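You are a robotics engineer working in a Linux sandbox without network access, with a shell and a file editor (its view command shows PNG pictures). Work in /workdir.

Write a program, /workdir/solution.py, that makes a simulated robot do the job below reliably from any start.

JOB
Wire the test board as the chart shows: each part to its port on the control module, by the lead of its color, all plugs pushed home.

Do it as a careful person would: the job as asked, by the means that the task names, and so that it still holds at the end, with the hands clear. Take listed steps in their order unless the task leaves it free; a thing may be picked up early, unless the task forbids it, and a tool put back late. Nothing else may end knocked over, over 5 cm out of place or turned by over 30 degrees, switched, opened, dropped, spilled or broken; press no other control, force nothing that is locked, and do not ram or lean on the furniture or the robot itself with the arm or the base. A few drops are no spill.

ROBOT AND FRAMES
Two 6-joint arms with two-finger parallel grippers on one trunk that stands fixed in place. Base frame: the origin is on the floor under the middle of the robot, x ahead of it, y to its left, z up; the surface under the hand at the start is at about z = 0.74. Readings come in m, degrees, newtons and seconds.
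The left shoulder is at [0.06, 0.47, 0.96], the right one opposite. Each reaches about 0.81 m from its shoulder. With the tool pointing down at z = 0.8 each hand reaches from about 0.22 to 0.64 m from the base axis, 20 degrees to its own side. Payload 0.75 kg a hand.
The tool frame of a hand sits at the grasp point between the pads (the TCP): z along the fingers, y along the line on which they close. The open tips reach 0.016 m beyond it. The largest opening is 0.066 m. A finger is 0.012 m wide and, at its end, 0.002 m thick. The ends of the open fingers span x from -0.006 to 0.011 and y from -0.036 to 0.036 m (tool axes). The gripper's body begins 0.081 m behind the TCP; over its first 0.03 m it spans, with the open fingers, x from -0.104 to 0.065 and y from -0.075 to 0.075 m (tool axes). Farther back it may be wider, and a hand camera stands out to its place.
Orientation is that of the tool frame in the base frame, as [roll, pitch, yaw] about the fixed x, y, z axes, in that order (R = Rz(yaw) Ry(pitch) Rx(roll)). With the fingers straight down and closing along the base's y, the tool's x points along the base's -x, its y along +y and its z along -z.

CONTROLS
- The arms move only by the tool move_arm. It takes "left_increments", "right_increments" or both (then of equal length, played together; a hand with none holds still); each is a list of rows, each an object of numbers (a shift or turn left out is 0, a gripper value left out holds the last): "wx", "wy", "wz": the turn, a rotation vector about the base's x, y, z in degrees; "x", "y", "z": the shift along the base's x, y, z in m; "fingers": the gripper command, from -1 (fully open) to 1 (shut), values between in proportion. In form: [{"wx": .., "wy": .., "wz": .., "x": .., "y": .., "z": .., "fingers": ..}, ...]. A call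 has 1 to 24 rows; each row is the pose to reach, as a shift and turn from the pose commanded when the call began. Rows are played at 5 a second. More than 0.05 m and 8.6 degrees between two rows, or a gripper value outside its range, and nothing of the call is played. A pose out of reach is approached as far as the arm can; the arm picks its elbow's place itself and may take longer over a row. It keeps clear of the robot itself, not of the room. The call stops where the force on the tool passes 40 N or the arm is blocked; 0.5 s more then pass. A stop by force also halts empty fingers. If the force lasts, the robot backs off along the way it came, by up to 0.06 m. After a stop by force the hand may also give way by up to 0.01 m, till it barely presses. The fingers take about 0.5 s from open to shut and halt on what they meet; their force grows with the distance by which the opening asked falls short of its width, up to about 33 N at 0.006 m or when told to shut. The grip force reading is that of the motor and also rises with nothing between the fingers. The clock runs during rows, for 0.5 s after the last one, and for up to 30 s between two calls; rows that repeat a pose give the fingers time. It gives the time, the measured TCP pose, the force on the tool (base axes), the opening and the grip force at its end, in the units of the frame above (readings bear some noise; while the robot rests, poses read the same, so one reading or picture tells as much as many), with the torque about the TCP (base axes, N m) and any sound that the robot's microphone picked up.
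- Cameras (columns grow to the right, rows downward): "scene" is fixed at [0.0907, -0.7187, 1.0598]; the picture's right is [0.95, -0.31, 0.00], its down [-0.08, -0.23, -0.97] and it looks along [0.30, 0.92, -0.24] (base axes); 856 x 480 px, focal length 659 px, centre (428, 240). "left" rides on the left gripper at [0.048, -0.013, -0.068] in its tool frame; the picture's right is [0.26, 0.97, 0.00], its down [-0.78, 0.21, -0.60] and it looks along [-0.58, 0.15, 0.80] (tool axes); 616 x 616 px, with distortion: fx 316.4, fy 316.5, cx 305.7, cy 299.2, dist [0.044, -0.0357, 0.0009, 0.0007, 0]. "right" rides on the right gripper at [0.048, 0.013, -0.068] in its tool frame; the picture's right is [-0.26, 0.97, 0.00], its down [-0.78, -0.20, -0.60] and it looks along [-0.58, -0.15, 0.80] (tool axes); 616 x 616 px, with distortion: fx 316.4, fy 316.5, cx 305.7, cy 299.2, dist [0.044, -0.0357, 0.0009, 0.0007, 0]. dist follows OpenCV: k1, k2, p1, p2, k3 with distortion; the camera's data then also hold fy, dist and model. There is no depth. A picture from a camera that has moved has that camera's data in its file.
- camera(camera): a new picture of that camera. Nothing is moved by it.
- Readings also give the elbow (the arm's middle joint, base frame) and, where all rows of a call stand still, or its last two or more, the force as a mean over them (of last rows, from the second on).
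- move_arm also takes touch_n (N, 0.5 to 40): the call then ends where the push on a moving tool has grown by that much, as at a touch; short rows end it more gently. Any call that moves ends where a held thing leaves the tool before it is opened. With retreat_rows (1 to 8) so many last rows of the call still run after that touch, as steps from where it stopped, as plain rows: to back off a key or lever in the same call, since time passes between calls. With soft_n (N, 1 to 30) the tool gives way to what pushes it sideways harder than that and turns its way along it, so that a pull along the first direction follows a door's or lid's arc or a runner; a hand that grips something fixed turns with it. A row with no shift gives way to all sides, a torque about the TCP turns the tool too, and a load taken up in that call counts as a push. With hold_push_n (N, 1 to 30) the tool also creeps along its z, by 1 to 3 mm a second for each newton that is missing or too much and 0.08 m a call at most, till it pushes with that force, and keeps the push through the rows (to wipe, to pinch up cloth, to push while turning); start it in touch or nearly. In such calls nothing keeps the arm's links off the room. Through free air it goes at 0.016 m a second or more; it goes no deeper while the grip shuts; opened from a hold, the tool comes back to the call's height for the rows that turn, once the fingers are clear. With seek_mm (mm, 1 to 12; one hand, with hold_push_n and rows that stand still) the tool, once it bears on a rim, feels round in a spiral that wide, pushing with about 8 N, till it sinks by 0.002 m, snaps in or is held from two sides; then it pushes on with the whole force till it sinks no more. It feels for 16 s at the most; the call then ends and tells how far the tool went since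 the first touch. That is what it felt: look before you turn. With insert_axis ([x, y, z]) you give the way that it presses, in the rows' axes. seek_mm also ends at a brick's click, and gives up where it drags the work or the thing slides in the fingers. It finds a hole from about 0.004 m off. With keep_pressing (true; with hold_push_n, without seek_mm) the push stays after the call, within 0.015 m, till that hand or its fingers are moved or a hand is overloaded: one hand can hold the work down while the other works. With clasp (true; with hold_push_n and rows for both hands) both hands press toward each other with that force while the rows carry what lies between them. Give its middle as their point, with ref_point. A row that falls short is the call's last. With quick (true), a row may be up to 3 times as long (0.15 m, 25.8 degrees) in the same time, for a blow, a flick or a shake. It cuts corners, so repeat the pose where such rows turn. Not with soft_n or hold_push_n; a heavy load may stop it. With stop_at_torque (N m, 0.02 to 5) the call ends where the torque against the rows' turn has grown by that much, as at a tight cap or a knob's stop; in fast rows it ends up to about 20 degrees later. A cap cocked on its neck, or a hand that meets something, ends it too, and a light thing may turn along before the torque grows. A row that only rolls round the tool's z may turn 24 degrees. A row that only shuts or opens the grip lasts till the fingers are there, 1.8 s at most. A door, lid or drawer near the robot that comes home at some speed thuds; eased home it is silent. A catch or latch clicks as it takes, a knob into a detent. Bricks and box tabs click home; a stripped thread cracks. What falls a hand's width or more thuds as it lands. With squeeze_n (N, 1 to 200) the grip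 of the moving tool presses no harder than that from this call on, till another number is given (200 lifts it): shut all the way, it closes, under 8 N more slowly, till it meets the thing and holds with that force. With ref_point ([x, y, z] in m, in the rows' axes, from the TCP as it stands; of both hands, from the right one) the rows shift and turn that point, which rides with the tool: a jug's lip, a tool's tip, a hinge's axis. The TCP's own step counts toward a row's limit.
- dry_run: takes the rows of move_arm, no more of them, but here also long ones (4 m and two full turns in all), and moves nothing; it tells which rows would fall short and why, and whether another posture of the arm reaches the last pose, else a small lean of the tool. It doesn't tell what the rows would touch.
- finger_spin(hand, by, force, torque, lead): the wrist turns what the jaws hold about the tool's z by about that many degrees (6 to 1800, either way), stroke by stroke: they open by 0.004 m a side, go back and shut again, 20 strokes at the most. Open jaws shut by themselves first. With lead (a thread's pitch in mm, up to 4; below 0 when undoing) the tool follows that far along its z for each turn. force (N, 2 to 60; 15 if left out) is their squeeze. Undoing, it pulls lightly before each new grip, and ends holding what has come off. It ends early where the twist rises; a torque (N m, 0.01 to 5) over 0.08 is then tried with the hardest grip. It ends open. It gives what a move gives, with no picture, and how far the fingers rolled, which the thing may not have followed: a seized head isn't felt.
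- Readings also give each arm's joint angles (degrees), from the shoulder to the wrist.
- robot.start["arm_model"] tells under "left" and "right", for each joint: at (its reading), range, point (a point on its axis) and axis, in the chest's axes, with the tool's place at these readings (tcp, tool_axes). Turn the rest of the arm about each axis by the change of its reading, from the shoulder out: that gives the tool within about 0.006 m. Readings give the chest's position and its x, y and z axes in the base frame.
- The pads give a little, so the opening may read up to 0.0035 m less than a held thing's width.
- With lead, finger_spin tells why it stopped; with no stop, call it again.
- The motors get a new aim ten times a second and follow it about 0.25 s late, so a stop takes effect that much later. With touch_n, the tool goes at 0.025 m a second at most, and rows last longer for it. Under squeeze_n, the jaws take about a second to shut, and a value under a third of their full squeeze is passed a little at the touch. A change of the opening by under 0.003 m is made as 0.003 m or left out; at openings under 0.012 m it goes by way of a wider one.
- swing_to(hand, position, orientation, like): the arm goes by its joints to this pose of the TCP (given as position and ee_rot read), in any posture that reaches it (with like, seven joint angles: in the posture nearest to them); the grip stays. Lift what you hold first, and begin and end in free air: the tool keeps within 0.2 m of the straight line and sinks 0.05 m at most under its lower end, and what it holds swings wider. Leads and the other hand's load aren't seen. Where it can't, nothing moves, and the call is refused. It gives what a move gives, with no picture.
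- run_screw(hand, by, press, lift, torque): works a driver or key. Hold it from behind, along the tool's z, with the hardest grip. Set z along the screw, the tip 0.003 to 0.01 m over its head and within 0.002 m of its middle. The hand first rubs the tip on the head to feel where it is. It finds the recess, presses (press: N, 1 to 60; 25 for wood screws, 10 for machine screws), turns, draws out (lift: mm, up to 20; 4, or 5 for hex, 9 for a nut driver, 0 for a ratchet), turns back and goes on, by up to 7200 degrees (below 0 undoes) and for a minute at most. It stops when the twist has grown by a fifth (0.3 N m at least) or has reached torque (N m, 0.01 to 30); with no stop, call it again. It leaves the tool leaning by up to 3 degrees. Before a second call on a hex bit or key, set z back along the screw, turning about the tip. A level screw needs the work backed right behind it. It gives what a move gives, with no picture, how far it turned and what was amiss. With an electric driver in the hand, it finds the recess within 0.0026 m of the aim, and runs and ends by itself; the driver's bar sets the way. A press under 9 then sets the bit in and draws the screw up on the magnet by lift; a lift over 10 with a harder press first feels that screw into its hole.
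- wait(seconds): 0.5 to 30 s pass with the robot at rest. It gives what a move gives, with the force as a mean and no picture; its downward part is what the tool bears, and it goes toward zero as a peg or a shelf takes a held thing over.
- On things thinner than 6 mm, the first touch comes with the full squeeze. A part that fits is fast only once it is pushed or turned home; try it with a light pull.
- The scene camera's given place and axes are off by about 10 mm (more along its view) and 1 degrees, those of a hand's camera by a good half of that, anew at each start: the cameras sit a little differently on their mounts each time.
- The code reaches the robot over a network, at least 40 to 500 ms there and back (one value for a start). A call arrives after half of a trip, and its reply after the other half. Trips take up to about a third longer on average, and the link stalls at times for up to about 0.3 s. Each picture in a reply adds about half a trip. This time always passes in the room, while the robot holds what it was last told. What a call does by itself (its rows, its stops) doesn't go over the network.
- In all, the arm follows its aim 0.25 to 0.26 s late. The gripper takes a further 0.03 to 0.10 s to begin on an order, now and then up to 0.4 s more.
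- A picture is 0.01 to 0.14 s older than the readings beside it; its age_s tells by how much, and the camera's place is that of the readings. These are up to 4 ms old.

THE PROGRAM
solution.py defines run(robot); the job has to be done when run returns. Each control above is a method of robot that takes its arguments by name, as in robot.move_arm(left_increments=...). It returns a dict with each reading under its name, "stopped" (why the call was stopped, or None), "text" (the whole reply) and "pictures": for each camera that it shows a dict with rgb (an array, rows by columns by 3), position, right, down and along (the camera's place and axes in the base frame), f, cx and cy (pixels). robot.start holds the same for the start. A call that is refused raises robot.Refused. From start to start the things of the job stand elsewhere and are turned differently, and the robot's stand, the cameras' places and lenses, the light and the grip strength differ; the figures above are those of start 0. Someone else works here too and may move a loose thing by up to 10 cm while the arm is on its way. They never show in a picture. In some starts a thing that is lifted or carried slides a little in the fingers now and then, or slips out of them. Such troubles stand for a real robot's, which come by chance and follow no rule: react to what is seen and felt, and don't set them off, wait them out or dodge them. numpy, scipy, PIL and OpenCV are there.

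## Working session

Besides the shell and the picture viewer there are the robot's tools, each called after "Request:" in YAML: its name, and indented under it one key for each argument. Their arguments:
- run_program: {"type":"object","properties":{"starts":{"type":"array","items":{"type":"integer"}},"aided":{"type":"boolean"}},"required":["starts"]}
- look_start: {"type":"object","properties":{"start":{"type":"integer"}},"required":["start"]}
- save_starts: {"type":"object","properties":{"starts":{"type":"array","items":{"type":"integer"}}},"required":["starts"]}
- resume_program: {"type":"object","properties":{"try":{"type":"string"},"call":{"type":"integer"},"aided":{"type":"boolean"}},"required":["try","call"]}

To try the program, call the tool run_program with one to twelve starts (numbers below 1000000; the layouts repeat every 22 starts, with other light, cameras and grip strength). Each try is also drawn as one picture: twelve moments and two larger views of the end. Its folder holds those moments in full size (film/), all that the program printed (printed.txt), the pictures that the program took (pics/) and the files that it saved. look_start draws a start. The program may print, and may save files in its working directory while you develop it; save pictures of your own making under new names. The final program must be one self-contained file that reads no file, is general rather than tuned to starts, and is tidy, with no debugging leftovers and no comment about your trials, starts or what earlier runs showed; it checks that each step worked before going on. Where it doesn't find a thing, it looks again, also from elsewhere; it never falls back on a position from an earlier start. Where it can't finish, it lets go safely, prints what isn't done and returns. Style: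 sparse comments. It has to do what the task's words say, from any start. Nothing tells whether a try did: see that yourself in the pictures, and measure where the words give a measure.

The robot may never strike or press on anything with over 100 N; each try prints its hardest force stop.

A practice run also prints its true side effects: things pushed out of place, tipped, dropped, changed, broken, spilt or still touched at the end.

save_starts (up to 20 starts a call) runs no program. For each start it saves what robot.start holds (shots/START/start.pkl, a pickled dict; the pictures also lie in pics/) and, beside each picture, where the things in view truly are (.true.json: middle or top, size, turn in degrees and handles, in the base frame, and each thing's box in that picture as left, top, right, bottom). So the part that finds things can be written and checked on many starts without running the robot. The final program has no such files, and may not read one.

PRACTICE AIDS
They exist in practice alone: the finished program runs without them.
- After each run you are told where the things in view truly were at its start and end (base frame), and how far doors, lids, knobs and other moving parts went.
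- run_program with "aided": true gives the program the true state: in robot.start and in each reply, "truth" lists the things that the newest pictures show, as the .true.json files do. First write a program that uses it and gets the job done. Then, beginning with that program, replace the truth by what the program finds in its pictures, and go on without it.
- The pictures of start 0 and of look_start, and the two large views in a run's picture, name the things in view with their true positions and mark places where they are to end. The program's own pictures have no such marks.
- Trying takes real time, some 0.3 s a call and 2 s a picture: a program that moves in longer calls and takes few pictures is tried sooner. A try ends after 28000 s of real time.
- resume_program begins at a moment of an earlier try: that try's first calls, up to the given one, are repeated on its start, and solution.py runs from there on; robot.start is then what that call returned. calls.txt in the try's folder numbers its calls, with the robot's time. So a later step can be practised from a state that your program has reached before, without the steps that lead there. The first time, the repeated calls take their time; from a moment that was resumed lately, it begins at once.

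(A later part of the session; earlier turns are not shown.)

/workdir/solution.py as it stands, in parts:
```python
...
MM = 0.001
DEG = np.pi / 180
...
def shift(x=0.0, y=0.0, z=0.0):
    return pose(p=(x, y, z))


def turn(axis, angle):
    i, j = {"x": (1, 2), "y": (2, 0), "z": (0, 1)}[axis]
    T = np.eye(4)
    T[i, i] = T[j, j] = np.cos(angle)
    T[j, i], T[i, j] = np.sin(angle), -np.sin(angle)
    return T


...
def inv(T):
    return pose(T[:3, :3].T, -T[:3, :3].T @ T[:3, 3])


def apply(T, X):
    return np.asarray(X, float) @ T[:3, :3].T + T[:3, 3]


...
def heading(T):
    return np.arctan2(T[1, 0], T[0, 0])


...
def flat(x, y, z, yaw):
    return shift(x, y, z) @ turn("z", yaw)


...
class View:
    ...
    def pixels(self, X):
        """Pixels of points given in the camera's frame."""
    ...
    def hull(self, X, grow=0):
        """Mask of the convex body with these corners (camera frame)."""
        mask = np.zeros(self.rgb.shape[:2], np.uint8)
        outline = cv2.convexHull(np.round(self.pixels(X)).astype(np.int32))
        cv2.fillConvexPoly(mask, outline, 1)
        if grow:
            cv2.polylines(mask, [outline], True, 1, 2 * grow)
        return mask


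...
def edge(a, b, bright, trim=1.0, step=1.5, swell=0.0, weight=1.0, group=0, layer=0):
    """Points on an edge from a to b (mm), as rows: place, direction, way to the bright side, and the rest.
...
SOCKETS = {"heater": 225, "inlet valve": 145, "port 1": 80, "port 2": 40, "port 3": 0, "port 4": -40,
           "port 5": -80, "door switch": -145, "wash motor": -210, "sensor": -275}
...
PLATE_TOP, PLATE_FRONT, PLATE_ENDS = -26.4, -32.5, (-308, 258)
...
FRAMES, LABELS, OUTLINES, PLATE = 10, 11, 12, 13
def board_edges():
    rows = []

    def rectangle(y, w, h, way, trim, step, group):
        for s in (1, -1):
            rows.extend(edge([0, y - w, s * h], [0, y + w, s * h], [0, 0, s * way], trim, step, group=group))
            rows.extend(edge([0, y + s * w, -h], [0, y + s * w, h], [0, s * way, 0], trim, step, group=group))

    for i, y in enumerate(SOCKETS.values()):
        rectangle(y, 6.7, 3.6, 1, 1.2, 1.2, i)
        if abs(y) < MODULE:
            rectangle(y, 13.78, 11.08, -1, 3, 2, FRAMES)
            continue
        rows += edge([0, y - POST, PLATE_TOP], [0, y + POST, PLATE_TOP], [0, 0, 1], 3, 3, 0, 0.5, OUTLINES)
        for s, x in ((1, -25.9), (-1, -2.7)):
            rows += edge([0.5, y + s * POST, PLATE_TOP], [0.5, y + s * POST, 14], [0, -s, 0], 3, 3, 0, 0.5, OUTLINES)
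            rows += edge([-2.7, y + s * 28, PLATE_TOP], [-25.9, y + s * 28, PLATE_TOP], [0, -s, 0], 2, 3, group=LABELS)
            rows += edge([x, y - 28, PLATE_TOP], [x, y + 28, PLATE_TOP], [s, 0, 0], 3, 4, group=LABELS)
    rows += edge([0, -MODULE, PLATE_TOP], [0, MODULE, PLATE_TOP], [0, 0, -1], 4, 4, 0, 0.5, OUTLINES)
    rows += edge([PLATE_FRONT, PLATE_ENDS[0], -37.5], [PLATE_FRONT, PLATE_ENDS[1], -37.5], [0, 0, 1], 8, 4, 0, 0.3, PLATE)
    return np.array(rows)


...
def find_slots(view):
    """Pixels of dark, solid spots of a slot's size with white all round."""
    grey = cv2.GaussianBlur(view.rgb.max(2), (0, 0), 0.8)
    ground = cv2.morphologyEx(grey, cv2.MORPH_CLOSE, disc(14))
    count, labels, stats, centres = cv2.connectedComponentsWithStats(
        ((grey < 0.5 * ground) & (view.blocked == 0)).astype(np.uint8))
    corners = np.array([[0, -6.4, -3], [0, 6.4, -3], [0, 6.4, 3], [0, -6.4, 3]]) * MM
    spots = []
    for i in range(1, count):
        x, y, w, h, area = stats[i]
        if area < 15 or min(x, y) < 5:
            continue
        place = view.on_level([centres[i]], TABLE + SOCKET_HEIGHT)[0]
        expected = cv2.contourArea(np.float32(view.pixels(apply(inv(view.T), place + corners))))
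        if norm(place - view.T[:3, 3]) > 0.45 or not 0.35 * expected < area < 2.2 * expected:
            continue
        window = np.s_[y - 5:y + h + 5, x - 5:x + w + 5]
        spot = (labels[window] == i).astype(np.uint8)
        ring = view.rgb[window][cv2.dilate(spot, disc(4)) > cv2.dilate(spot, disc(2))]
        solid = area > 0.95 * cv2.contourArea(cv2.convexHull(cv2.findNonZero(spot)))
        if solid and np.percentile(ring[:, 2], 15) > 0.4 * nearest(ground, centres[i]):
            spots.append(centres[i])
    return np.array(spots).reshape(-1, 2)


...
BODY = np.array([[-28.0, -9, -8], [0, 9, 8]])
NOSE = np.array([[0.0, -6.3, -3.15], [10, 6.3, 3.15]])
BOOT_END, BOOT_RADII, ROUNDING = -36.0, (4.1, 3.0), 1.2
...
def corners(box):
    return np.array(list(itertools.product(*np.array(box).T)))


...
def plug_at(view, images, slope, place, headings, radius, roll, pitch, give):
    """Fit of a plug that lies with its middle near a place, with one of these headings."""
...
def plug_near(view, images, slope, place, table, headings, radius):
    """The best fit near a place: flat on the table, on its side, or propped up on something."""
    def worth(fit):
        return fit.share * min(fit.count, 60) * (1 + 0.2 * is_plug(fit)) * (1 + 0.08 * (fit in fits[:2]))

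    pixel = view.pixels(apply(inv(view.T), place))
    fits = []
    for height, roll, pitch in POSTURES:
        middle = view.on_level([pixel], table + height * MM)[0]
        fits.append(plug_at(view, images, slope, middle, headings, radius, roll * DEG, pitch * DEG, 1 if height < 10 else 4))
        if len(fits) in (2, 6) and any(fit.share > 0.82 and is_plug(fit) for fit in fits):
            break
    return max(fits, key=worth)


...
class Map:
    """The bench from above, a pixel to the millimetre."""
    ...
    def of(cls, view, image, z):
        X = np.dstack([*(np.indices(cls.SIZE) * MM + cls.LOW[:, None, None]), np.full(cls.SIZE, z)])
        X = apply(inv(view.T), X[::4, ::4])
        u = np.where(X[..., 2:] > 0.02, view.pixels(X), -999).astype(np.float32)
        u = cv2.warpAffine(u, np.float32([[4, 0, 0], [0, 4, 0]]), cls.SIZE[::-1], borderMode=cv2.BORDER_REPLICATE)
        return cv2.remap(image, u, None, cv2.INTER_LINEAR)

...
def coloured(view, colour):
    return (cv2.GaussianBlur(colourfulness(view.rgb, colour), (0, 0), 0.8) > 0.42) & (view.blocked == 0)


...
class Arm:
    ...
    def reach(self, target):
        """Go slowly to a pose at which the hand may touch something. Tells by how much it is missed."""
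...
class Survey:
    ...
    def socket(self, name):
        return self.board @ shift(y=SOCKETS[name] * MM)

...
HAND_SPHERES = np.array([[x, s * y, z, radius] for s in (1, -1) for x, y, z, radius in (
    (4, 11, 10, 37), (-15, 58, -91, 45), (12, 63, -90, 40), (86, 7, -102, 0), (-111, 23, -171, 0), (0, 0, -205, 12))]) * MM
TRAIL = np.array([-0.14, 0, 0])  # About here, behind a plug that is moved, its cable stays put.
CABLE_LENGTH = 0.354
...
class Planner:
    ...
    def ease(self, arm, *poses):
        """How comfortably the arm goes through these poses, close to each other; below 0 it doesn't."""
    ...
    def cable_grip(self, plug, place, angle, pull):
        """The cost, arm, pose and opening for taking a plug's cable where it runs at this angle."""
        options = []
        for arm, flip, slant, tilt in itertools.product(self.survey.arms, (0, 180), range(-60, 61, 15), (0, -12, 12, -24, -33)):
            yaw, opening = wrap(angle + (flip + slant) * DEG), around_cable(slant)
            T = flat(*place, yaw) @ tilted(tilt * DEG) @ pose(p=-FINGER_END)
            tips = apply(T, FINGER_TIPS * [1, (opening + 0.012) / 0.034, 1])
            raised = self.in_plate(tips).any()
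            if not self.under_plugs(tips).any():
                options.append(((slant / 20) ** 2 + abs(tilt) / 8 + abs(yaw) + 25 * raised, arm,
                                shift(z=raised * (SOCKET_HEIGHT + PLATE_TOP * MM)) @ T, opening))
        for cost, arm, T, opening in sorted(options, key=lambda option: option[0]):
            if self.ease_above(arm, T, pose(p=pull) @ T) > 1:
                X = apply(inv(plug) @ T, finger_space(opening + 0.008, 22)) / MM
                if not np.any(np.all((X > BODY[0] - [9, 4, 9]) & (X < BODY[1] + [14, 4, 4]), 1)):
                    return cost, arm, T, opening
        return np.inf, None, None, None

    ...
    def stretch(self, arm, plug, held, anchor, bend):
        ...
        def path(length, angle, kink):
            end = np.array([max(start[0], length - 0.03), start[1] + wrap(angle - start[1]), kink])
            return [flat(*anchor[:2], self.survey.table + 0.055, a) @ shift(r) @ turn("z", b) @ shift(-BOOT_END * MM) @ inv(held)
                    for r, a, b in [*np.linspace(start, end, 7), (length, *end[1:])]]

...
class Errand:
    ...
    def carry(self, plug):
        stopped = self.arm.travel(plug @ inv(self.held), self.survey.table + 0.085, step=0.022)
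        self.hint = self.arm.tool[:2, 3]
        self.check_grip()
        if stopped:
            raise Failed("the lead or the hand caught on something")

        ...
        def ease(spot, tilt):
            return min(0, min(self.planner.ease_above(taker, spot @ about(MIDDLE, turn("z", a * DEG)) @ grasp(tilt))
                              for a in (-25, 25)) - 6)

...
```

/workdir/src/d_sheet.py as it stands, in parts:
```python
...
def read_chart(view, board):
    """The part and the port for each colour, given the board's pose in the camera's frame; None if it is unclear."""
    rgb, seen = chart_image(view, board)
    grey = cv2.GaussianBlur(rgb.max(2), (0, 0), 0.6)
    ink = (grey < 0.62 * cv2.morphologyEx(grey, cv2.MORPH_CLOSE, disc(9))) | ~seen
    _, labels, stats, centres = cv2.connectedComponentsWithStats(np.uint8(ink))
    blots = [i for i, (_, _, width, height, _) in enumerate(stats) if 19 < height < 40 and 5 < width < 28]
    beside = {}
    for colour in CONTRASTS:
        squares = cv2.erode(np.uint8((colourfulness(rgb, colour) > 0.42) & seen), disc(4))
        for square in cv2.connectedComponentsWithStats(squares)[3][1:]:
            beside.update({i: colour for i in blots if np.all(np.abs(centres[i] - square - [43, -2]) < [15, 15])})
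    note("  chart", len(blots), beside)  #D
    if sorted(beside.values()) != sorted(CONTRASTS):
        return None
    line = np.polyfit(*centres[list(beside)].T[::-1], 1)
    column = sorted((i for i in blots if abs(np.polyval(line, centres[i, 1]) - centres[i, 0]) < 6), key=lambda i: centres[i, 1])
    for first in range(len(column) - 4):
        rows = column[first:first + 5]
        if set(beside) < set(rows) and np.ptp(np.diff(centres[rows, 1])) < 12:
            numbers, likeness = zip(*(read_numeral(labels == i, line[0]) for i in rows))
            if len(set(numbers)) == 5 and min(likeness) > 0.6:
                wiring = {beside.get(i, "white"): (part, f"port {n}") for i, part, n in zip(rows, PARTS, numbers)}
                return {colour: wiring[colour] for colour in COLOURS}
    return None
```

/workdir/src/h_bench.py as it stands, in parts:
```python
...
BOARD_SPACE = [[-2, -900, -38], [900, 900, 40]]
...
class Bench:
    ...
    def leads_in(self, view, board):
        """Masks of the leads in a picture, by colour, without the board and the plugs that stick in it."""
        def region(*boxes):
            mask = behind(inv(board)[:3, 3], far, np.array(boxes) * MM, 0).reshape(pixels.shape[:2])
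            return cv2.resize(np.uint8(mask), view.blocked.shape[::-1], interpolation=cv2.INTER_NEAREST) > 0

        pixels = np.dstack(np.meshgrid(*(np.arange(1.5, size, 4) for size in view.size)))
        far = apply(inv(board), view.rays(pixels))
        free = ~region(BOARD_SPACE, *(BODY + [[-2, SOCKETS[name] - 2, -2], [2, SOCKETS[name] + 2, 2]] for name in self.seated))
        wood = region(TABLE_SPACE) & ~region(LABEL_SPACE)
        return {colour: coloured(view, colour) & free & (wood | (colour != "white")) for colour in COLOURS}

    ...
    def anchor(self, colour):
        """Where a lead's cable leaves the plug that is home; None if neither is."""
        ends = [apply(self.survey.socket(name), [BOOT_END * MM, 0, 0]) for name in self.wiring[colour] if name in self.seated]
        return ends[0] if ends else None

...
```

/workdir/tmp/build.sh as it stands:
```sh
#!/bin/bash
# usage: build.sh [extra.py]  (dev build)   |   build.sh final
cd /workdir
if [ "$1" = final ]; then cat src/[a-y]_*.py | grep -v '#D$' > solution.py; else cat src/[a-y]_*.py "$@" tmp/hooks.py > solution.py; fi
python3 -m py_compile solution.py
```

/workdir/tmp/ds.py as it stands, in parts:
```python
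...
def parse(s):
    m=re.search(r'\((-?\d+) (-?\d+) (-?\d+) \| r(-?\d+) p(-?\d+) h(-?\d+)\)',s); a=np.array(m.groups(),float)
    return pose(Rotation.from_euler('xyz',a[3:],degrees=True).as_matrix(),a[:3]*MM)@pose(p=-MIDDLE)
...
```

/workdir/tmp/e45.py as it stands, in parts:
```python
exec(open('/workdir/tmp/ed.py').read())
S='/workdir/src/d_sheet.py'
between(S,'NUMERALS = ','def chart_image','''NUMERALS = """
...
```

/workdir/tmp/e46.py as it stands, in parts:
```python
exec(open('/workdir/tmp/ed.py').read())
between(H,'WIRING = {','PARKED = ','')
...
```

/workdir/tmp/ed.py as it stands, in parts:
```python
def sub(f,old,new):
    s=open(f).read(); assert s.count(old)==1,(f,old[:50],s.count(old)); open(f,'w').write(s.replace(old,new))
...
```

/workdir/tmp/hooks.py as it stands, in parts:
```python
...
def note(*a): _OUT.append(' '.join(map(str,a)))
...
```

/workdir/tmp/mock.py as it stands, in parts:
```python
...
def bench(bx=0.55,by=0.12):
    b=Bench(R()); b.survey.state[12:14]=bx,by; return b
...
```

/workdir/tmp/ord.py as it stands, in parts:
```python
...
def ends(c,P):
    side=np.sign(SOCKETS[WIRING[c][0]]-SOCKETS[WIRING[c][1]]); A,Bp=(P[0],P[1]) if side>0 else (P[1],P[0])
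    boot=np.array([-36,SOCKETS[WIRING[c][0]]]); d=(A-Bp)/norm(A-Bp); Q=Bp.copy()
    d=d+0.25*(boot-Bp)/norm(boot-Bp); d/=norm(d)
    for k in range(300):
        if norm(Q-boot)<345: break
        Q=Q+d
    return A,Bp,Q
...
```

```bash
cd /workdir && sed -n 1640,2062p solution.py
```

```text
        hangs = not seen and (x < TABLE_SPACE[0][0] or y < TABLE_SPACE[0][1])
        swing = self.planner.swing(sighting.plug, cable, anchor) if hangs else None
        shortest = min(0.075, 0.025 + 0.01 * self.tugs)
        plan = (swing or self.planner.tug(sighting.plug, untried, anchor, room, shortest)
                or self.planner.tug(sighting.plug, cable, anchor, room, shortest))
        self.tugs += 1
        if plan is None:
            raise Failed("the cable can't be reached")
        self.arm, grip, opening, angle, pull = plan
        self.pinched.append(apply(grip, FINGER_END)[:2])
        self.bench.use(self.arm)
        self.arm.travel(backed(grip, 0.04), 0.85, opening)
        view = self.arm.look()
        plan = cv2.GaussianBlur(Map.of(view, np.float32(coloured(view, self.colour)), table + 0.003), (0, 0), 1.5)
        along, across = np.array([np.cos(angle), np.sin(angle), 0]), np.array([-np.sin(angle), np.cos(angle), 0])
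        offsets = np.arange(-14, 15) * MM
        score = sum(plan[tuple(Map.cell(apply(grip, FINGER_END) + s * MM * along + np.outer(offsets, across)).T)]
                    for s in range(-8, 9, 4))
        if score.max() < 1.5:
            raise Failed("the cable was not where it had been seen")
        grip = pose(p=offsets[score.argmax()] * across) @ grip
        self.arm.slide(backed(grip, 0.02), 0.01)
        self.pinch(grip, opening)
        top = 0.09 if swing else 0.028
        arc = ((0.05, 0.012), (0.3, top), (0.9, top), (1, 0.006))
        self.arm.glide([pose(p=s * pull - height * DOWN) @ grip for s, height in arc], 0.012, touch_n=25)
        self.hint = (sighting.middle + pull)[:2]
        self.let_go()

    # ------------------------------------------------------------ laying down

    def carry(self, plug):
        stopped = self.arm.travel(plug @ inv(self.held), self.survey.table + 0.085, step=0.022)
        self.hint = self.arm.tool[:2, 3]
        self.check_grip()
        if stopped:
            raise Failed("the lead or the hand caught on something")

    def spot(self, turns, worth=lambda spot: 0, plug=None):
        def total(spot):
            T = spot @ inv(self.held)
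            winds_up = abs(inverse(self.arm.side, T)[5] - self.arm.joints[5]) > 240 * DEG
            return 3 * min(self.planner.ease_above(self.arm, T) - 3, 0) - 60 * winds_up + worth(spot)

        plug = self.plug if plug is None else plug
        spot = self.planner.spot(plug, self.anchor, self.bench.room(self.colour), turns, total)
        if spot is None:
            raise Failed("there was no place to lay the plug down")
        return spot

    def let_go(self, opening=LETTING_GO):
        self.arm.relax()
        self.arm.grip(max(opening, self.arm.opening))
        self.arm.slide(backed(self.arm.tool, 0.05), 0.02)
        self.held = None

    def lay_down(self, spot):
        self.carry(shift(z=0.012) @ spot)
        self.arm.reach(spot @ inv(self.held))
        self.let_go()

    def straighten(self, sighting):
        """Draw the kinks out of a lead whose other end is home. Tells whether the arm got far enough for it."""
        bend = sighting.bend(self.survey.table, self.anchor)
        cost, poses = self.planner.stretch(self.arm, self.rest, self.held, self.anchor, bend)
        stopped = not poses or self.arm.glide(poses, 0.012, touch_n=22)
        self.hint = self.arm.tool[:2, 3]
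        self.check_grip()
        return cost < 8 and not stopped

    def roll_over(self, bend):
        """Curl the cable flatwise and set the plug down past its tipping point, if possible not the last way round."""
        def path(spot, way):
            poses = []
            for yaw, pitch, roll, height in ROLLING:
                turned = turn("z", way * yaw * DEG) @ turn("y", pitch * DEG) @ turn("x", way * roll * DEG)
                T = shift(z=height * MM) @ spot @ about(MIDDLE, turned) @ inv(self.held)
                lowest = apply(T, HAND_POINTS)[:, 2].min() - self.survey.table
                poses.append(shift(z=max(0, min(10, height - 1) * MM - lowest)) @ T)
            return poses

        def worth(spot, way):
            poses, to_board = path(spot, way), inv(self.survey.board)
            from_sockets = -max(apply(to_board @ T, HAND_POINTS)[:, 0].max() for T in poses[-2:]) / MM - 40
            from_trunk = min(backed(T, HAND)[0, 3] for T in poses) / MM - 205
            ease = min(from_sockets / 3, from_trunk / 3)
            ease = ease if ease < -12 else min(ease, self.planner.ease(self.arm, *poses))
            outward = max(0, abs((to_board @ spot)[1, 3] - 0.03) - 0.24)
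            if self.anchor is not None:
                outward += 4 * max(0, norm(apply(poses[-3] @ self.held, [-0.05, 0, 0]) - self.anchor) - CABLE_LENGTH)
            kinked = np.cos(heading(spot) - heading(straight)) < 0.7
            return (3 * min(ease - 1, 0) - 60 * norm((spot - straight)[:2, 3]) - 200 * outward - 7 * kinked
                    - 20 * (way == self.rolled) + 1.5 * (np.cos(heading(spot) + way * ROLLING[-1][0] * DEG) - 1))

        straight = self.plug @ about(MIDDLE, turn("z", -bend))
        spot = self.spot(range(-60, 61, 30), lambda spot: max(worth(spot, 1), worth(spot, -1)), straight)
        way = max((1, -1), key=lambda way: worth(spot, way))
        if worth(spot, way) < -45:
            raise Failed("there was no room to roll the plug over")
        poses, self.rolled = path(spot, way), way
        self.carry(poses[0] @ self.held)
        if not self.arm.glide(poses[1:-1], 0.02):
            self.arm.reach(poses[-1])
        self.let_go(0.022)

    def lay_flat(self, sighting):
        """Roll a plug off its side. Kinks that hold it there are drawn out first."""
        bend = sighting.bend(self.survey.table)
        self.rolled = self.rolled or np.sign(bend)
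        if self.anchor is not None and abs(bend) > 40 * DEG:
            self.stretches += 1
            if not self.straighten(sighting) and self.stretches % 2:
                self.lay_down(self.spot((0,)))
                return
            bend = 0
        self.roll_over(bend)

    def hand_over(self):
        """Lay the plug where the hand that serves its socket gets at it."""
        ways = self.planner.ways_in(self.name)
        taker = max(ways, key=ways.get)[0]
        tilts = sorted(tilt for each, tilt in ways if each is taker)

        def ease(spot, tilt):
            return min(0, min(self.planner.ease_above(taker, spot @ about(MIDDLE, turn("z", a * DEG)) @ grasp(tilt))
                              for a in (-25, 25)) - 6)

        def worth(spot):
            backward = max(0, abs(heading(spot)) - 100 * DEG)
            return (2 * self.handed * max(ease(spot, 0), ease(spot, 20)) + max(-5, ease(spot, tilts[0]))
                    - 4 * (self.handed - 1) * backward)

        self.handed += 1
        farthest = 20 * min(self.handed, 5)
        self.lay_down(self.spot(np.linspace(-farthest, farthest, 3 if self.handed == 1 else 5), worth))

    def regrip(self):
        """Set the plug down between barely open fingers, and grip it as its socket needs. Tells whether it did.

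        Its cable is first bent a little too far, so that the plug doesn't spring away.
        """
        ways = self.planner.ways_in(self.name)
        grip = grasp(max((way for way in ways if way[0] is self.arm), key=ways.get)[1])
        halfway = moved(grip, gap(inv(self.held), grip) / 2)
        spot = self.spot(-heading(self.plug) / DEG * np.array([0, 0.25, 0.5, 0.75, 1]), lambda spot: 3 * min(
            self.planner.ease_above(self.arm, spot @ inv(self.held), spot @ halfway, spot @ grip) - 3, 0))
        x, y, _ = apply(spot, MIDDLE) - apply(self.rest, TRAIL)
        beyond = np.clip(1.5 * wrap(heading(spot) - np.arctan2(y, x)), -28 * DEG, 28 * DEG)
        bent = [shift(z=0.012) @ spot @ about(MIDDLE, turn("z", share * beyond)) for share in (1, 0.5, 0)]
        self.carry(max(bent, key=lambda plug: self.planner.ease(self.arm, plug @ inv(self.held), spot @ inv(self.held)) > 0))
        self.arm.reach(spot @ inv(self.held))
        self.arm.grip(CAGE)
        self.held = None
        self.arm.slide(shift(z=0.002) @ spot @ grip, 0.004)
        seen = self.refit(spot, 0.012, lambda fit: fit.share > 0.7 and fit.count > 20)
        plugs = [self.level(seen.plug), lying(seen.middle, heading(spot))] if seen else []
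        plugs = [plug for plug in plugs if self.planner.ease(self.arm, plug @ grip) > -1]
        if not plugs:
            self.let_go()
            return False
        self.shut_at(plugs[0] @ grip, PLUG_WIDTHS)
        self.held, self.rest = inv(grip), plugs[0]
        self.lift()
        return True

    # ------------------------------------------------------------ plugging in

    def ready(self, enough=1.0):
        """Whether the plug is held by its middle, and at a tilt with which the arm reaches its socket."""
        x, _, z = self.pad / MM
        ease = self.planner.ease(self.arm, self.survey.socket(self.name) @ inv(self.held))
        return -24.5 < x < -8 and -5 < z < 6 and ease > min(enough, max(self.planner.ways_in(self.name).values()) - 1.3)

    def at_socket(self, socket, depth, y=0.0, z=0.0):
        """The plug with its nose so many millimetres into the socket and off its middle."""
        skew = self.planner.skew(self.arm, socket, self.held)
        return socket @ shift(depth * MM, y * MM, z * MM) @ skew @ pose(p=-NOSE_TIP)

    def locate(self, socket=None):
        """The plug in the fingers and its socket, both from one picture. An unseen socket stays where it was."""
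        view = self.look_at_held()
        outline = np.r_[corners(BODY), corners(NOSE), corners([[-50, -4, -4], [-28, 4, 4]])] * MM
        view.blocked |= view.hull(apply(self.arm.mount @ self.held, outline), 3)
        fit = self.bench.fit_board(self.arm, view)
        if fit and socket is None:
            self.survey.add(self.arm, view, fit)
        if fit and (socket is None or fit.count > 100 or fit.share_of(list(SOCKETS).index(self.name))[0] >= 10):
            socket = view.T @ fit.T @ shift(y=SOCKETS[self.name] * MM)
        return socket

    def approach(self):
        """Carry the plug before its socket, and give the socket's pose as it is seen from there."""
        for depth, height in ((-26, 0), (-18, 0), (-60, 20)):
            self.carry(self.at_socket(self.survey.socket(self.name), depth, z=height))
            socket = self.locate()
            if socket is not None:
                return socket
        raise Failed("the socket was not seen")

    def depth(self, socket):
        return apply(inv(socket) @ self.plug, NOSE_TIP)[0] / MM

    def press(self, socket, places, forces):
        self.arm.press([self.at_socket(socket, *place) @ inv(self.held) for place in places],
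                       np.outer(np.broadcast_to(forces, len(places)), socket[:3, 0]))

    def stir(self, socket, depth, radius, force, steps=12):
        """Push along the socket while the nose goes round a small circle."""
        angles = np.linspace(0, 2 * np.pi, steps + 1)
        places = [(depth, radius * np.cos(a), radius * np.sin(a)) for a in angles] + [(depth,)]
        self.press(socket, places, np.minimum(force, 6 + 4 * np.arange(len(places))))

    def enter(self, socket):
        """Feel the nose into the slot."""
        self.press(socket, [(-2,), (-1,), (0,), (1,), (2,), (2,), (2,)], [0, 0, 0, 0, 1, 3, 5])
        for radius in (1.3, 2.6):
            if self.depth(socket) < 4:
                self.stir(socket, 2.5, radius, 6)
            if self.depth(socket) > 1.8:
                self.stir(socket, self.depth(socket) + 2.5, 0.8, 11, 6)
            if self.arm.snapped or self.depth(socket) > 4.8:
                return True
        return False

    def push_home(self, socket):
        """Push harder and harder until the plug snaps in, and then on to the bottom."""
        for force in (16, 22, 26, 28, 31):
            if not self.arm.snapped:
                self.stir(socket, min(10.5, self.depth(socket) + 3), 0.6, force, 6)
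        if self.arm.snapped:
            self.stir(socket, 10.5, 0.3, 18, 5)
        return self.arm.snapped

    def insert(self):
        """Tells whether the held plug snapped home. Where its nose misses the slot, it aims a little elsewhere."""
        socket = self.approach()
        for depth in (-17, -10):
            if not self.ready(0):
                return False
            self.arm.slide(self.at_socket(socket, depth) @ inv(self.held), 0.004)
            socket = self.locate(socket)
        for y, z in AIMS:
            aim = socket @ shift(0, y * MM, z * MM)
            self.arm.slide(self.at_socket(aim, -4) @ inv(self.held), 0.004)
            self.arm.snapped = False
            entered = self.enter(aim)
            if entered and self.push_home(aim):
                return True
            self.arm.relax()
            self.arm.slide(pose(p=-(self.depth(aim) + 12) * MM * aim[:3, 0]) @ self.arm.tool, 0.005)
            self.check_grip()
            socket = self.locate(socket)
            if entered:
                raise Failed("the plug did not go home")
        return False

    def inspect(self):
        """Look at a plug that was put in, and push it again unless it is seen to be home. Tells whether it pushed."""
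        ways = self.planner.ways_in(self.name)
        self.arm, tilt = max(ways, key=ways.get)
        self.bench.use(self.arm)
        self.arm.travel(backed(self.survey.socket(self.name) @ grasp(tilt), 0.05), HIGH, AROUND_PLUG)
        view, board = self.bench.see(self.arm)
        out = self.bench.stands_out(view, board, self.name)
        self.home = out is not None and out < (1.8 if self.pushes else 1.0)
        if self.home or self.pushes == 2:
            return False
        socket = view.T @ board @ shift(y=SOCKETS[self.name] * MM)
        plug = socket @ shift(-(out or 0) * MM)
        self.arm.slide(backed(plug @ grasp(tilt), 0.022), 0.01)
        self.arm.snapped = False
        self.pushes += 1
        try:
            self.shut_at(plug @ grasp(tilt), (SIDE_WIDTHS[0], 0.025))
            self.held = inv(self.arm.tool) @ plug
            self.push_home(socket)
        except Failed as why:
            if self.arm.opening < SIDE_WIDTHS[0]:
                del self.bench.seated[self.name]
                self.pushes = 0
        self.let_go()
        return True

    # ------------------------------------------------------------ the steps in their order

    def choose(self, sighting):
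        """The best arm for a plug and the worth of its good tilts, shunning those that have failed."""
        plug, sideways = self.level(sighting.plug), on_side(sighting.plug)
        costs = dict.fromkeys(self.survey.arms, 0)
        if sideways and self.anchor is not None:
            bend = sighting.bend(self.survey.table, self.anchor)
            costs = {arm: self.planner.stretch(arm, plug, inv(grasp(15)), self.anchor, bend)[0] for arm in costs}
        options = {(arm, tilt): worth - costs[arm] - sum(12 * np.exp(-abs(tilt - failed) / 15)
                                                         for other, failed in self.failed_grasps if other is arm)
                   for (arm, tilt), worth in self.planner.grasps(plug, self.name, sideways).items()}
        if not options:
            return None, {}
        best = max(options, key=options.get)
        return best[0], {tilt: worth for (arm, tilt), worth in options.items() if arm is best[0] and worth > options[best] - 4}

    def bring(self, sighting):
        """Take the held plug into its socket, or to where it can be taken up better. Tells whether it is home."""
        if self.arm.opening < PLUG_WIDTHS[0]:
            self.lay_flat(sighting)
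            return False
        self.lift()
        if self.anchor is not None and abs(sighting.bend(self.survey.table)) > 70 * DEG:
            self.straighten(sighting)
        for _ in range(4 if self.arm in self.hands else 0):
            self.doubted_grips += self.askew
            if self.askew and self.doubted_grips % 3:
                break
            if not self.ready():
                if not self.regrip():
                    return False
            elif self.insert():
                self.let_go()
                return True
        self.hand_over()
        return False

    def recover(self):
        """Let go of what is in the fingers, on the table."""
        if self.held is not None:
            try:
                self.lay_down(shift(z=0.006) @ self.spot((0,)))
            except Failed:
                self.let_go()
        elif self.arm is not None:
            self.let_go()

    def step(self, sighting, seen=True):
        """One go at a loose plug, or at its cable if the plug isn't seen. Tells whether it is home."""
        self.hint, self.begun = sighting.middle[:2], True
        self.arm, tilts = self.choose(sighting) if seen else (None, {})
        try:
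            if tilts and self.failures < 2 and self.take_up(sighting, tilts):
                return self.bring(sighting)
            self.failures, tilts = 0, {}
            self.tug(sighting, seen)
        except Failed as why:
            if tilts:
                self.failures += 1
                self.failed_grasps.append((self.arm, max(tilts, key=tilts.get)))
            self.recover()
        return False

# ---------------------------------------------------------------- the job

def expected_place(bench, colour, name):
    """Where the loose plug for a socket was last seen, drawn after the lead's other end if that is home."""
    side = np.sign(2 * SOCKETS[name] - sum(map(SOCKETS.get, bench.wiring[colour])))
    place = max(bench.last_seen[colour], key=lambda place: side * place[1], default=None)
    anchor = bench.anchor(colour)
    if place is None or anchor is None:
        return place
    return anchor[:2] + (place - anchor[:2]) * min(1, 0.345 / norm(place - anchor[:2]))


def find_end(bench, errand):
    """A sighting of the loose plug for a socket, well in view: of two, the one on the socket's side."""
    colour = errand.colour
    side = np.sign(SOCKETS[errand.name] - SOCKETS[bench.wiring[colour][1]])
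    found = bench.scan({colour: 1}, errand.hint, errand.hands)[colour]
    if len(found) == 1 and side * np.sin(heading(found[0].plug)) < 0 and not errand.begun and bench.anchor(colour) is None:
        found = bench.scan({colour: 2}, errand.hint, errand.hands)[colour] or found
    if not found:
        return None
    if not errand.begun:
        best = max(found, key=lambda sighting: side * sighting.middle[1])
    else:
        best = min(found, key=lambda sighting: norm(sighting.middle[:2] - errand.hint))
    if best.shows(apply(best.plug, corners([[-75, -28, 0], [15, 28, 0]]) * MM))[1].any():
        again = bench.look_at(best.middle[:2], [colour], errand.hands).get(colour, [])
        best = next((sighting for sighting in again if norm(sighting.middle - best.middle) < 0.03), best)
    return best


def attend(bench, errand):
    """Go at one plug until it is home."""
    if not errand.begun:
        errand.hint = expected_place(bench, errand.colour, errand.name)
    unseen = 0
    for _ in range(10):
        if errand.name in bench.seated or unseen == 3 or bench.out_of_time:
            return
        seen = find_end(bench, errand)
        sighting = seen or bench.loose_end(errand.colour, errand.hands)
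        unseen += seen is None
        if sighting is None:
            return
        if errand.step(sighting, seen is not None):
            bench.seated[errand.name], errand.home = errand.colour, True


def work(bench, errands):
    """Wire the leads until a round of inspection finds all plugs home."""
    for _ in range(5):
        for errand in errands:
            attend(bench, errand)
        put_in = sorted((errand for errand in errands if errand.name in bench.seated), key=lambda errand: -SOCKETS[errand.name])
        pushed = [errand.name for errand in put_in if errand.inspect()]
        if not pushed and (len(put_in) == len(errands) or bench.out_of_time):
            return


def run(robot):
    bench, errands = Bench(robot), []
    try:
        bench.calibrate()
        bench.read_wiring()
        # Each lead goes into its part first, so that it is pulled and not pushed over the table.
        errands = [Errand(bench, colour, name) for colour, names in bench.wiring.items() for name in names]
        bench.last_seen = {colour: [sighting.middle[:2] for sighting in found]
                           for colour, found in bench.scan(dict.fromkeys(COLOURS, 2)).items()}
        work(bench, errands)
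    except (Failed, robot.Refused) as why:
        print("Stopped:", why)
    for arm in bench.arms.values():
        with contextlib.suppress(Failed):
            bench.park(arm)
    missing = [f"{errand.colour} to {errand.name}" for errand in errands if not errand.home] if errands else ["any lead"]
    print("Not done: " + ", ".join(missing) if missing else "All ten plugs are home.")
```

```bash
cd /workdir && grep -n '#D$' src/*.py | cut -c1-170 | head -60; echo; awk 'length>120' solution.py | wc -l; awk 'length>130' solution.py | wc -l; cat tmp/ed.py; cat tmp/hooks.py | head -70
```

```text
src/d_sheet.py:34:    note("   numeral", np.round(likeness, 2).tolist())  #D
src/d_sheet.py:50:    note("  chart", len(blots), beside)  #D
src/e_arm.py:101:            note("   miss", miss / MM, self.reply[self.side + "_ft_force"])  #D
src/e_arm.py:119:        note("dead band", self.side, (self.dead_band / DEG).round(2).tolist(), (np.array(short[1:]) / DEG / 2).std(0).round(2).tolist())  #D
src/h_bench.py:57:        note("mount", arm.side, [round(fit.share, 2) for fit in fits], untwist(inv(arm.nominal) @ arm.mount) * U)  #D
src/h_bench.py:78:        note("board", self.survey.state[12:] * [1e3, 1e3, 1e3, 57.3], self.survey.state[:12] / DEG)  #D
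src/h_bench.py:88:                note("wiring", side, CHART_VIEWS.index(place), self.wiring)  #D
src/h_bench.py:140:        note(" look", arm.side, (np.array(place) / MM).round(), lookouts[arm][1])  #D
src/h_bench.py:151:        note("   sees", {c: [show(s.plug) for s in p] for c, p in found.items() if p})  #D
src/h_bench.py:177:            note("  loose end", show(sighting.plug))  #D
src/h_bench.py:212:        note("  check", name, plug and (round(plug.share, 2), plug.count, untwist(inv(socket) @ plug.T) * U))  #D
src/i_errand.py:66:        note("  refit", round(fit.share, 2), is_plug(fit), show(view.T @ fit.T), gap(view.T @ fit.T, plug)[3:] / MM)  #D
src/i_errand.py:82:        note("  place", min(choices, key=lambda choice: choice[0])[1:], max(choices, key=lambda choice: (choice[3] == (None, AROUND_PLUG, 0), tilts[cho
src/i_errand.py:114:        note("  grip", self.arm.opening)  #D
src/i_errand.py:126:        note("  in hand", round(fit.share, 2), [fit.share_of(k) for k in range(2)], untwist(inv(self.held) @ inv(self.arm.mount) @ fit.T) * U)  #D
src/i_errand.py:141:        note("  draped", int(max(covered)))  #D
src/i_errand.py:182:        note(" tug", self.colour, show(sighting.plug), self.arm.side, (apply(grip, FINGER_END) / MM).round(), "yaw", round(heading(grip @ tilted(0)) /
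src/i_errand.py:192:        note("  cable", round(score.max(), 1), offsets[score.argmax()] / MM)  #D
src/i_errand.py:201:        note("  pulled", self.arm.opening)  #D
src/i_errand.py:224:        note("  spot", show(spot), round(total(spot), 1))  #D
src/i_errand.py:242:        note("  straighten", round(cost, 1), "bend", round(bend / DEG), poses and show(poses[-1] @ self.held))  #D
src/i_errand.py:244:        note("  taut", round(norm(apply(self.plug, [BOOT_END * MM, 0, 0]) - self.anchor) / MM, 1), self.arm.reply[self.arm.side + "_ft_force"], stoppe
src/i_errand.py:245:        self.arm.look()  #D
src/i_errand.py:279:        note("  roll curled", way, "bend", round(bend / DEG), round(worth(spot, way), 1), "anchored", self.anchor is not None)  #D
src/i_errand.py:330:        note("  retilt", round(np.arctan2(self.held[2, 0], -self.held[2, 2]) / DEG), round(np.arccos(-grip[2, 2]) / DEG), round(beyond / DEG), [self.p
src/i_errand.py:353:        note("  pad", self.pad / MM, "ease", round(ease, 1))  #D
src/i_errand.py:371:        note("  board", fit and (fit.count, round(fit.share, 2), fit.share_of(list(SOCKETS).index(self.name))), "plug", socket is None or untwist(inv(
src/i_errand.py:389:        note("   press", np.max(forces), apply(inv(socket) @ self.plug, NOSE_TIP) / MM, untwist(inv(socket) @ self.plug)[:3] / DEG, self.arm.reply[sel
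src/i_errand.py:462:            note("FAILED", self.colour, self.name, "inspection", why)  #D
src/i_errand.py:521:        note(" take", self.colour, show(sighting.plug), self.arm and self.arm.side, tilts and max(tilts, key=tilts.get), "for", self.name)  #D
src/i_errand.py:528:            note("FAILED", self.colour, self.name, why)  #D
src/j_job.py:41:        checkpoint(bench)  #D
src/j_job.py:49:            note("SEATED", errand.colour, errand.name, round(errand.arm.reply["t"]))  #D
src/j_job.py:57:        checkpoint(bench)  #D
src/j_job.py:60:        note("DOUBTED", pushed)  #D

13
0
def sub(f,old,new):
    s=open(f).read(); assert s.count(old)==1,(f,old[:50],s.count(old)); open(f,'w').write(s.replace(old,new))
def between(f,a,b,new):
    s=open(f).read(); i=s.index(a); j=s.index(b,i) if b else len(s); open(f,'w').write(s[:i]+new+s[j:])
A,B,C,D,E,F,G,H,I,J=['/workdir/src/'+n+'.py' for n in 'a_geom b_edges c_models d_plugs e_arm f_room g_plan h_bench i_errand j_job'.split()]

# ---- development hooks
import pickle as _pk, traceback as _tb
np.set_printoptions(suppress=True,precision=1,linewidth=200,floatmode='maxprec')
LOG=[]; U=np.array([57.3,57.3,57.3,1e3,1e3,1e3]); _JOB=[]; _OUT=[]
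def note(*a): _OUT.append(' '.join(map(str,a)))
def show(P):
    m=apply(P,MIDDLE)*1e3; e=Rotation.from_matrix(P[:3,:3]).as_euler('xyz',degrees=True)
    return '(%.0f %.0f %.0f | r%.0f p%.0f h%.0f)'%(*m,*e)
class Spy:
    def __init__(s,robot): s.r=robot; s.start=robot.start; s.Refused=robot.Refused; s.n=0; s.np=0
    def __getattr__(s,name):
        def call(**kw):
            r=getattr(s.r,name)(**kw); s.n+=1
            e={k:v for k,v in r.items() if k!='pictures'}
            if name=='camera':
                p=dict(r['pictures'][kw['camera']]); p['png']=cv2.imencode('.jpg',p.pop('rgb'),[1,97,cv2.IMWRITE_JPEG_SAMPLING_FACTOR,cv2.IMWRITE_JPEG_SAMPLING_FACTOR_444])[1]; e['pic']=p
                if _JOB and kw['camera']!='scene':
                    j=_JOB[0]; a=j.arms[kw['camera']]
                    e['ctx']=dict(state=j.survey.state.copy(),mount=a.mount,gains=a.gains,opening=a.opening,seated=dict(j.seated),nominal=a.nominal,side=a.side,caller=[f.name for f in _tb.extract_stack()[-6:-1]])
                note(f'      [call {s.n} pic {s.np} {kw["camera"]}]'); s.np+=1
            else:
                extra=[l for l in r['text'].split('\n') if l.startswith(('heard','stopped')) or 'reach' in l or 'since' in l or 'left the' in l]
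                if extra: note(f'      [call {s.n}]',' | '.join(x[:150] for x in extra))
            LOG.append((name,kw,e)); return r
        return call
_init=Bench.__init__
def _new(s,robot): _init(s,robot); _JOB[:]=[s]
Bench.__init__=_new
STATES={}
def checkpoint(b):
    import zlib
    STATES[len(LOG)]=zlib.compress(_pk.dumps(dict(state=b.survey.state.tolist(),cov=b.survey.cov.tolist(),seated=dict(b.seated),parked=set(b.parked),last_seen={c:[P.tolist() for P in v] for c,v in b.last_seen.items()},clutter={c:np.packbits(m).tobytes() for c,m in b.clutter.items()},arms={s:{k:np.array(getattr(a,k)).tolist() for k in ('mount','gains','nominal','slack','dead_band')} for s,a in b.arms.items()})))
    note('  checkpoint',len(LOG))
_run=run
def run(robot):
    spy=Spy(robot)
    try: _run(spy)
    except Exception: note(_tb.format_exc()); print(_tb.format_exc())
    finally:
        _pk.dump(LOG,open('log.pkl','wb')); _pk.dump(STATES,open('states.pkl','wb')); open('trace.txt','w').write('\n'.join(_OUT)+'\n')
        print(' ; '.join(l for l in _OUT if l.startswith('FAILED'))[:600])
```

```bash
cd /workdir && cat > tmp/unused.py <<'EOF'
import ast, re, collections, sys
src = open('solution.py').read()
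tree = ast.parse(src)
loads = collections.Counter()
for n in ast.walk(tree):
    if isinstance(n, ast.Name) and isinstance(n.ctx, ast.Load): loads[n.id] += 1
    if isinstance(n, ast.Attribute) and isinstance(n.ctx, ast.Load): loads['.' + n.attr] += 1
top = []
for n in tree.body:
    if isinstance(n, (ast.FunctionDef, ast.ClassDef)): top.append(n.name)
    elif isinstance(n, ast.Assign):
        top += [x.id for t in n.targets for x in ast.walk(t) if isinstance(x, ast.Name)]
    elif isinstance(n, (ast.Import, ast.ImportFrom)): top += [a.asname or a.name for a in n.names]
print('dups', [k for k, v in collections.Counter(top).items() if v > 1])
print('unused top', [t for t in top if not loads[t]])
for c in tree.body:
    if isinstance(c, ast.ClassDef):
        print(c.name, 'unused methods', [m.name for m in c.body if isinstance(m, ast.FunctionDef) and not loads['.' + m.name] and not m.name.startswith('__')])
print('unused attrs', {n.attr for n in ast.walk(tree) if isinstance(n, ast.Attribute) and isinstance(n.ctx, ast.Store) and not loads['.' + n.attr]})
for f in ast.walk(tree):
    if isinstance(f, ast.FunctionDef):
        st = {n.id for n in ast.walk(f) if isinstance(n, ast.Name) and isinstance(n.ctx, ast.Store)} | {a.arg for a in f.args.args} | {n.name for n in ast.walk(f) if isinstance(n, ast.ExceptHandler) and n.name}
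        ld = {n.id for n in ast.walk(f) if isinstance(n, ast.Name) and isinstance(n.ctx, ast.Load)}
        un = st - ld - {'_', 'self', 'cls'}
        sh = st & set(top)
        if un or sh: print(f.name, f.lineno, 'unused', un, 'shadows', sh)
import builtins
allstores = {n.id for n in ast.walk(tree) if isinstance(n, ast.Name) and isinstance(n.ctx, ast.Store)} | {a.arg for n in ast.walk(tree) if isinstance(n, ast.arguments) for a in n.args + ([n.vararg] if n.vararg else []) + ([n.kwarg] if n.kwarg else [])} | {n.name for n in ast.walk(tree) if isinstance(n, (ast.FunctionDef, ast.ExceptHandler))}
print('undefined', [k for k in loads if k[0] != '.' and k not in allstores and k not in top and not hasattr(builtins, k)])
EOF
python3 tmp/unused.py; awk 'length>120 {print FILENAME": "FNR": "length}' solution.py | head -70 | tr '\n' ' '
```

```text
dups []
unused top ['run']
View unused methods []
Fit unused methods []
Map unused methods []
Sighting unused methods []
Failed unused methods []
Arm unused methods []
Survey unused methods []
Planner unused methods []
Bench unused methods []
Errand unused methods []
unused attrs set()
find_slots 402 unused set() shadows {'corners'}
hull 158 unused set() shadows {'outline'}
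locate 1818 unused set() shadows {'outline'}
inspect 1896 unused {'why'} shadows set()
step 1971 unused {'why'} shadows set()
undefined []
solution.py: 365: 122 solution.py: 585: 125 solution.py: 796: 128 solution.py: 1043: 123 solution.py: 1157: 128 solution.py: 1229: 129 solution.py: 1382: 127 solution.py: 1465: 126 solution.py: 1789: 125 solution.py: 1938: 127 solution.py: 2004: 123 solution.py: 2040: 128 solution.py: 2061: 121 
```

```bash
cd /workdir && cat > tmp/e47.py <<'EOF'
exec(open('/workdir/tmp/ed.py').read())
S='/workdir/src/d_sheet.py'
sub(C,'''    corners = np.array([[0, -6.4, -3], [0, 6.4, -3], [0, 6.4, 3], [0, -6.4, 3]]) * MM''','''    mouth = np.array([[0, -6.4, -3], [0, 6.4, -3], [0, 6.4, 3], [0, -6.4, 3]]) * MM''')
sub(C,'place + corners))))','place + mouth))))')
sub(B,'''        outline = cv2.convexHull(np.round(self.pixels(X)).astype(np.int32))
        cv2.fillConvexPoly(mask, outline, 1)
        if grow:
            cv2.polylines(mask, [outline], True, 1, 2 * grow)''','''        rim = cv2.convexHull(np.round(self.pixels(X)).astype(np.int32))
        cv2.fillConvexPoly(mask, rim, 1)
        if grow:
            cv2.polylines(mask, [rim], True, 1, 2 * grow)''')
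sub(I,'''        outline = np.r_[corners(BODY), corners(NOSE), corners([[-50, -4, -4], [-28, 4, 4]])] * MM
        view.blocked |= view.hull(apply(self.arm.mount @ self.held, outline), 3)''','''        whole = np.r_[corners(BODY), corners(NOSE), corners([[-50, -4, -4], [-28, 4, 4]])] * MM
        view.blocked |= view.hull(apply(self.arm.mount @ self.held, whole), 3)''')
sub(I,'''        except Failed as why:
            note("FAILED", self.colour, self.name, "inspection", why)  #D''','''        except Failed:
            note("FAILED", self.colour, self.name, "inspection", _sys.exc_info()[1])  #D''')
sub(I,'''        except Failed as why:
            note("FAILED", self.colour, self.name, why)  #D''','''        except Failed:
            note("FAILED", self.colour, self.name, _sys.exc_info()[1])  #D''')
sub('/workdir/tmp/hooks.py','import pickle as _pk, traceback as _tb','import pickle as _pk, traceback as _tb, sys as _sys')
sub(C,'''    rows += edge([PLATE_FRONT, PLATE_ENDS[0], -37.5], [PLATE_FRONT, PLATE_ENDS[1], -37.5], [0, 0, 1], 8, 4, 0, 0.3, PLATE)''',
'''    rows += edge(*([PLATE_FRONT, y, -37.5] for y in PLATE_ENDS), [0, 0, 1], 8, 4, 0, 0.3, PLATE)''')
sub(D,'''        fits.append(plug_at(view, images, slope, middle, headings, radius, roll * DEG, pitch * DEG, 1 if height < 10 else 4))''',
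'''        give = 1 if height < 10 else 4
        fits.append(plug_at(view, images, slope, middle, headings, radius, roll * DEG, pitch * DEG, give))''')
sub(S,'''    column = sorted((i for i in blots if abs(np.polyval(line, centres[i, 1]) - centres[i, 0]) < 6), key=lambda i: centres[i, 1])''',
'''    column = [i for i in blots if abs(np.polyval(line, centres[i, 1]) - centres[i, 0]) < 6]
    column.sort(key=lambda i: centres[i, 1])''')
sub(G,'''    (4, 11, 10, 37), (-15, 58, -91, 45), (12, 63, -90, 40), (86, 7, -102, 0), (-111, 23, -171, 0), (0, 0, -205, 12))]) * MM''',
'''    (4, 11, 10, 37), (-15, 58, -91, 45), (12, 63, -90, 40),
    (86, 7, -102, 0), (-111, 23, -171, 0), (0, 0, -205, 12))]) * MM''')
sub(G,'''        options = []
        for arm, flip, slant, tilt in itertools.product(self.survey.arms, (0, 180), range(-60, 61, 15), (0, -12, 12, -24, -33)):''',
'''        options, slants, tilts = [], range(-60, 61, 15), (0, -12, 12, -24, -33)
        for arm, flip, slant, tilt in itertools.product(self.survey.arms, (0, 180), slants, tilts):''')
sub(G,'''            return [flat(*anchor[:2], self.survey.table + 0.055, a) @ shift(r) @ turn("z", b) @ shift(-BOOT_END * MM) @ inv(held)
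''','''            from_boot = shift(-BOOT_END * MM) @ inv(held)
            return [flat(*anchor[:2], self.survey.table + 0.055, a) @ shift(r) @ turn("z", b) @ from_boot
''')
sub(H,'''        free = ~region(BOARD_SPACE, *(BODY + [[-2, SOCKETS[name] - 2, -2], [2, SOCKETS[name] + 2, 2]] for name in self.seated))''',
'''        plugs = [BODY + [[-2, SOCKETS[name] - 2, -2], [2, SOCKETS[name] + 2, 2]] for name in self.seated]
        free = ~region(BOARD_SPACE, *plugs)''')
sub(H,'''        ends = [apply(self.survey.socket(name), [BOOT_END * MM, 0, 0]) for name in self.wiring[colour] if name in self.seated]
        return ends[0] if ends else None''','''        names = [name for name in self.wiring[colour] if name in self.seated]
        return apply(self.survey.socket(names[0]), [BOOT_END * MM, 0, 0]) if names else None''')
sub(I,'''        self.carry(max(bent, key=lambda plug: self.planner.ease(self.arm, plug @ inv(self.held), spot @ inv(self.held)) > 0))
        self.arm.reach(spot @ inv(self.held))''','''        down = spot @ inv(self.held)
        self.carry(max(bent, key=lambda plug: self.planner.ease(self.arm, plug @ inv(self.held), down) > 0))
        self.arm.reach(down)''')
sub(I,'''        best = max(options, key=options.get)
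        return best[0], {tilt: worth for (arm, tilt), worth in options.items() if arm is best[0] and worth > options[best] - 4}''',
'''        best, enough = max(options, key=options.get)[0], max(options.values()) - 4
        return best, {tilt: worth for (arm, tilt), worth in options.items() if arm is best and worth > enough}''')
sub(J,'''    if len(found) == 1 and side * np.sin(heading(found[0].plug)) < 0 and not errand.begun and bench.anchor(colour) is None:''',
'''    if len(found) == 1 and side * np.sin(heading(found[0].plug)) < 0 and not errand.begun and errand.anchor is None:''')
sub(J,'''        put_in = sorted((errand for errand in errands if errand.name in bench.seated), key=lambda errand: -SOCKETS[errand.name])''',
'''        put_in = [errand for errand in errands if errand.name in bench.seated]
        put_in.sort(key=lambda errand: -SOCKETS[errand.name])''')
sub(J,'''    missing = [f"{errand.colour} to {errand.name}" for errand in errands if not errand.home] if errands else ["any lead"]
    print("Not done: " + ", ".join(missing) if missing else "All ten plugs are home.")''',
'''    missing = [f"{errand.colour} to {errand.name}" for errand in errands if not errand.home]
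    print("Not done: " + (", ".join(missing) or "all leads") if missing or not errands else "All ten plugs are home.")''')
sub(I,'''        plan = cv2.GaussianBlur(Map.of(view, np.float32(coloured(view, self.colour)), table + 0.003), (0, 0), 1.5)''',
'''        lead = cv2.GaussianBlur(Map.of(view, np.float32(coloured(view, self.colour)), table + 0.003), (0, 0), 1.5)''')
sub(I,'score = sum(plan[tuple(','score = sum(lead[tuple(')
import glob
for f in sorted(glob.glob('/workdir/src/*.py'))[:-1]:
    s=open(f).read().rstrip('\n')+'\n\n\n'; open(f,'w').write(s.lstrip('\n'))
EOF
python3 tmp/e47.py && sed -n 140,156p src/h_bench.py && tmp/build.sh final && python3 tmp/unused.py | grep -v '\[\]' ; awk 'length>120 {print FILENAME": "FNR": "length}' solution.py; grep -n -B3 '^# ------' solution.py | grep -v '^--' | head -50; grep -n 'note\|checkpoint\|show(' solution.py
```

```text
        note(" look", arm.side, (np.array(place) / MM).round(), lookouts[arm][1])  #D
        return view, masks

    def look_at(self, place, colours, hands):
        """Sightings of the loose plugs of these colours around a place, by colour."""
        view, masks = self.watch(place, hands)
        if view is None:
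            return {}
        found = {colour: [Sighting(view, fit.T, masks, colour)
                          for fit in find_plugs(view, colour, self.survey.table, masks[colour])
                          if norm((apply(view.T @ fit.T, MIDDLE) - view.T[:3, 3])[:2]) < 0.25] for colour in colours}
        note("   sees", {c: [show(s.plug) for s in p] for c, p in found.items() if p})  #D
        return found

    def far_end(self, colour):
        """The pose of a plug at the end of what shows of an anchored cable; None if too little shows."""
        anchor, cells = self.anchor(colour), np.argwhere(self.clutter[colour])
unused top ['run']
unused attrs set()
12-TABLE = 0.74
13-
14-
15:# ---------------------------------------------------------------- poses
86-    return pose(p=point) @ T @ pose(p=-np.asarray(point))
87-
88-
89:# ---------------------------------------------------------------- arm kinematics
116-    return np.array([gap(forward(side, q + 1e-5 * e), T) / 1e-5 for e in np.eye(6)]).T
117-
118-
119:# ---------------------------------------------------------------- pictures and edge fitting
295-        return int(self.good[mine].sum()), int(mine.sum())
296-
297-
298:# ---------------------------------------------------------------- the fingers
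329-    return max(fits, key=lambda fit: fit.count)
330-
331-
332:# ---------------------------------------------------------------- the board
465-    return max((f for f in fits if f.share > 0.6 and f.count > 200), key=lambda f: f.count * f.share, default=None)
466-
467-
468:# ---------------------------------------------------------------- plugs
746-    return float(weights @ met.any(0) + 1.5 * np.sum(met[-1] & (X[:, 2] < 0.008)))
747-
748-
749:# ---------------------------------------------------------------- the chart
808-    return None
809-
810-
811:# ---------------------------------------------------------------- one arm
967-        return view
968-
969-
970:# ---------------------------------------------------------------- where the board and the arms truly are
1039-    return 200 / np.median(colours[grey >= np.percentile(grey, 55)], 0)
1040-
1041-
1042:# ---------------------------------------------------------------- which hand can do what
1275-        return best
1276-
1277-
1278:# ---------------------------------------------------------------- looking over the bench
1483-        return -(inv(socket) @ plug.T)[0, 3] / MM if plug else None
1484-
1485-
1486:# ---------------------------------------------------------------- one plug on its way to its socket
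1999-
2000-
```

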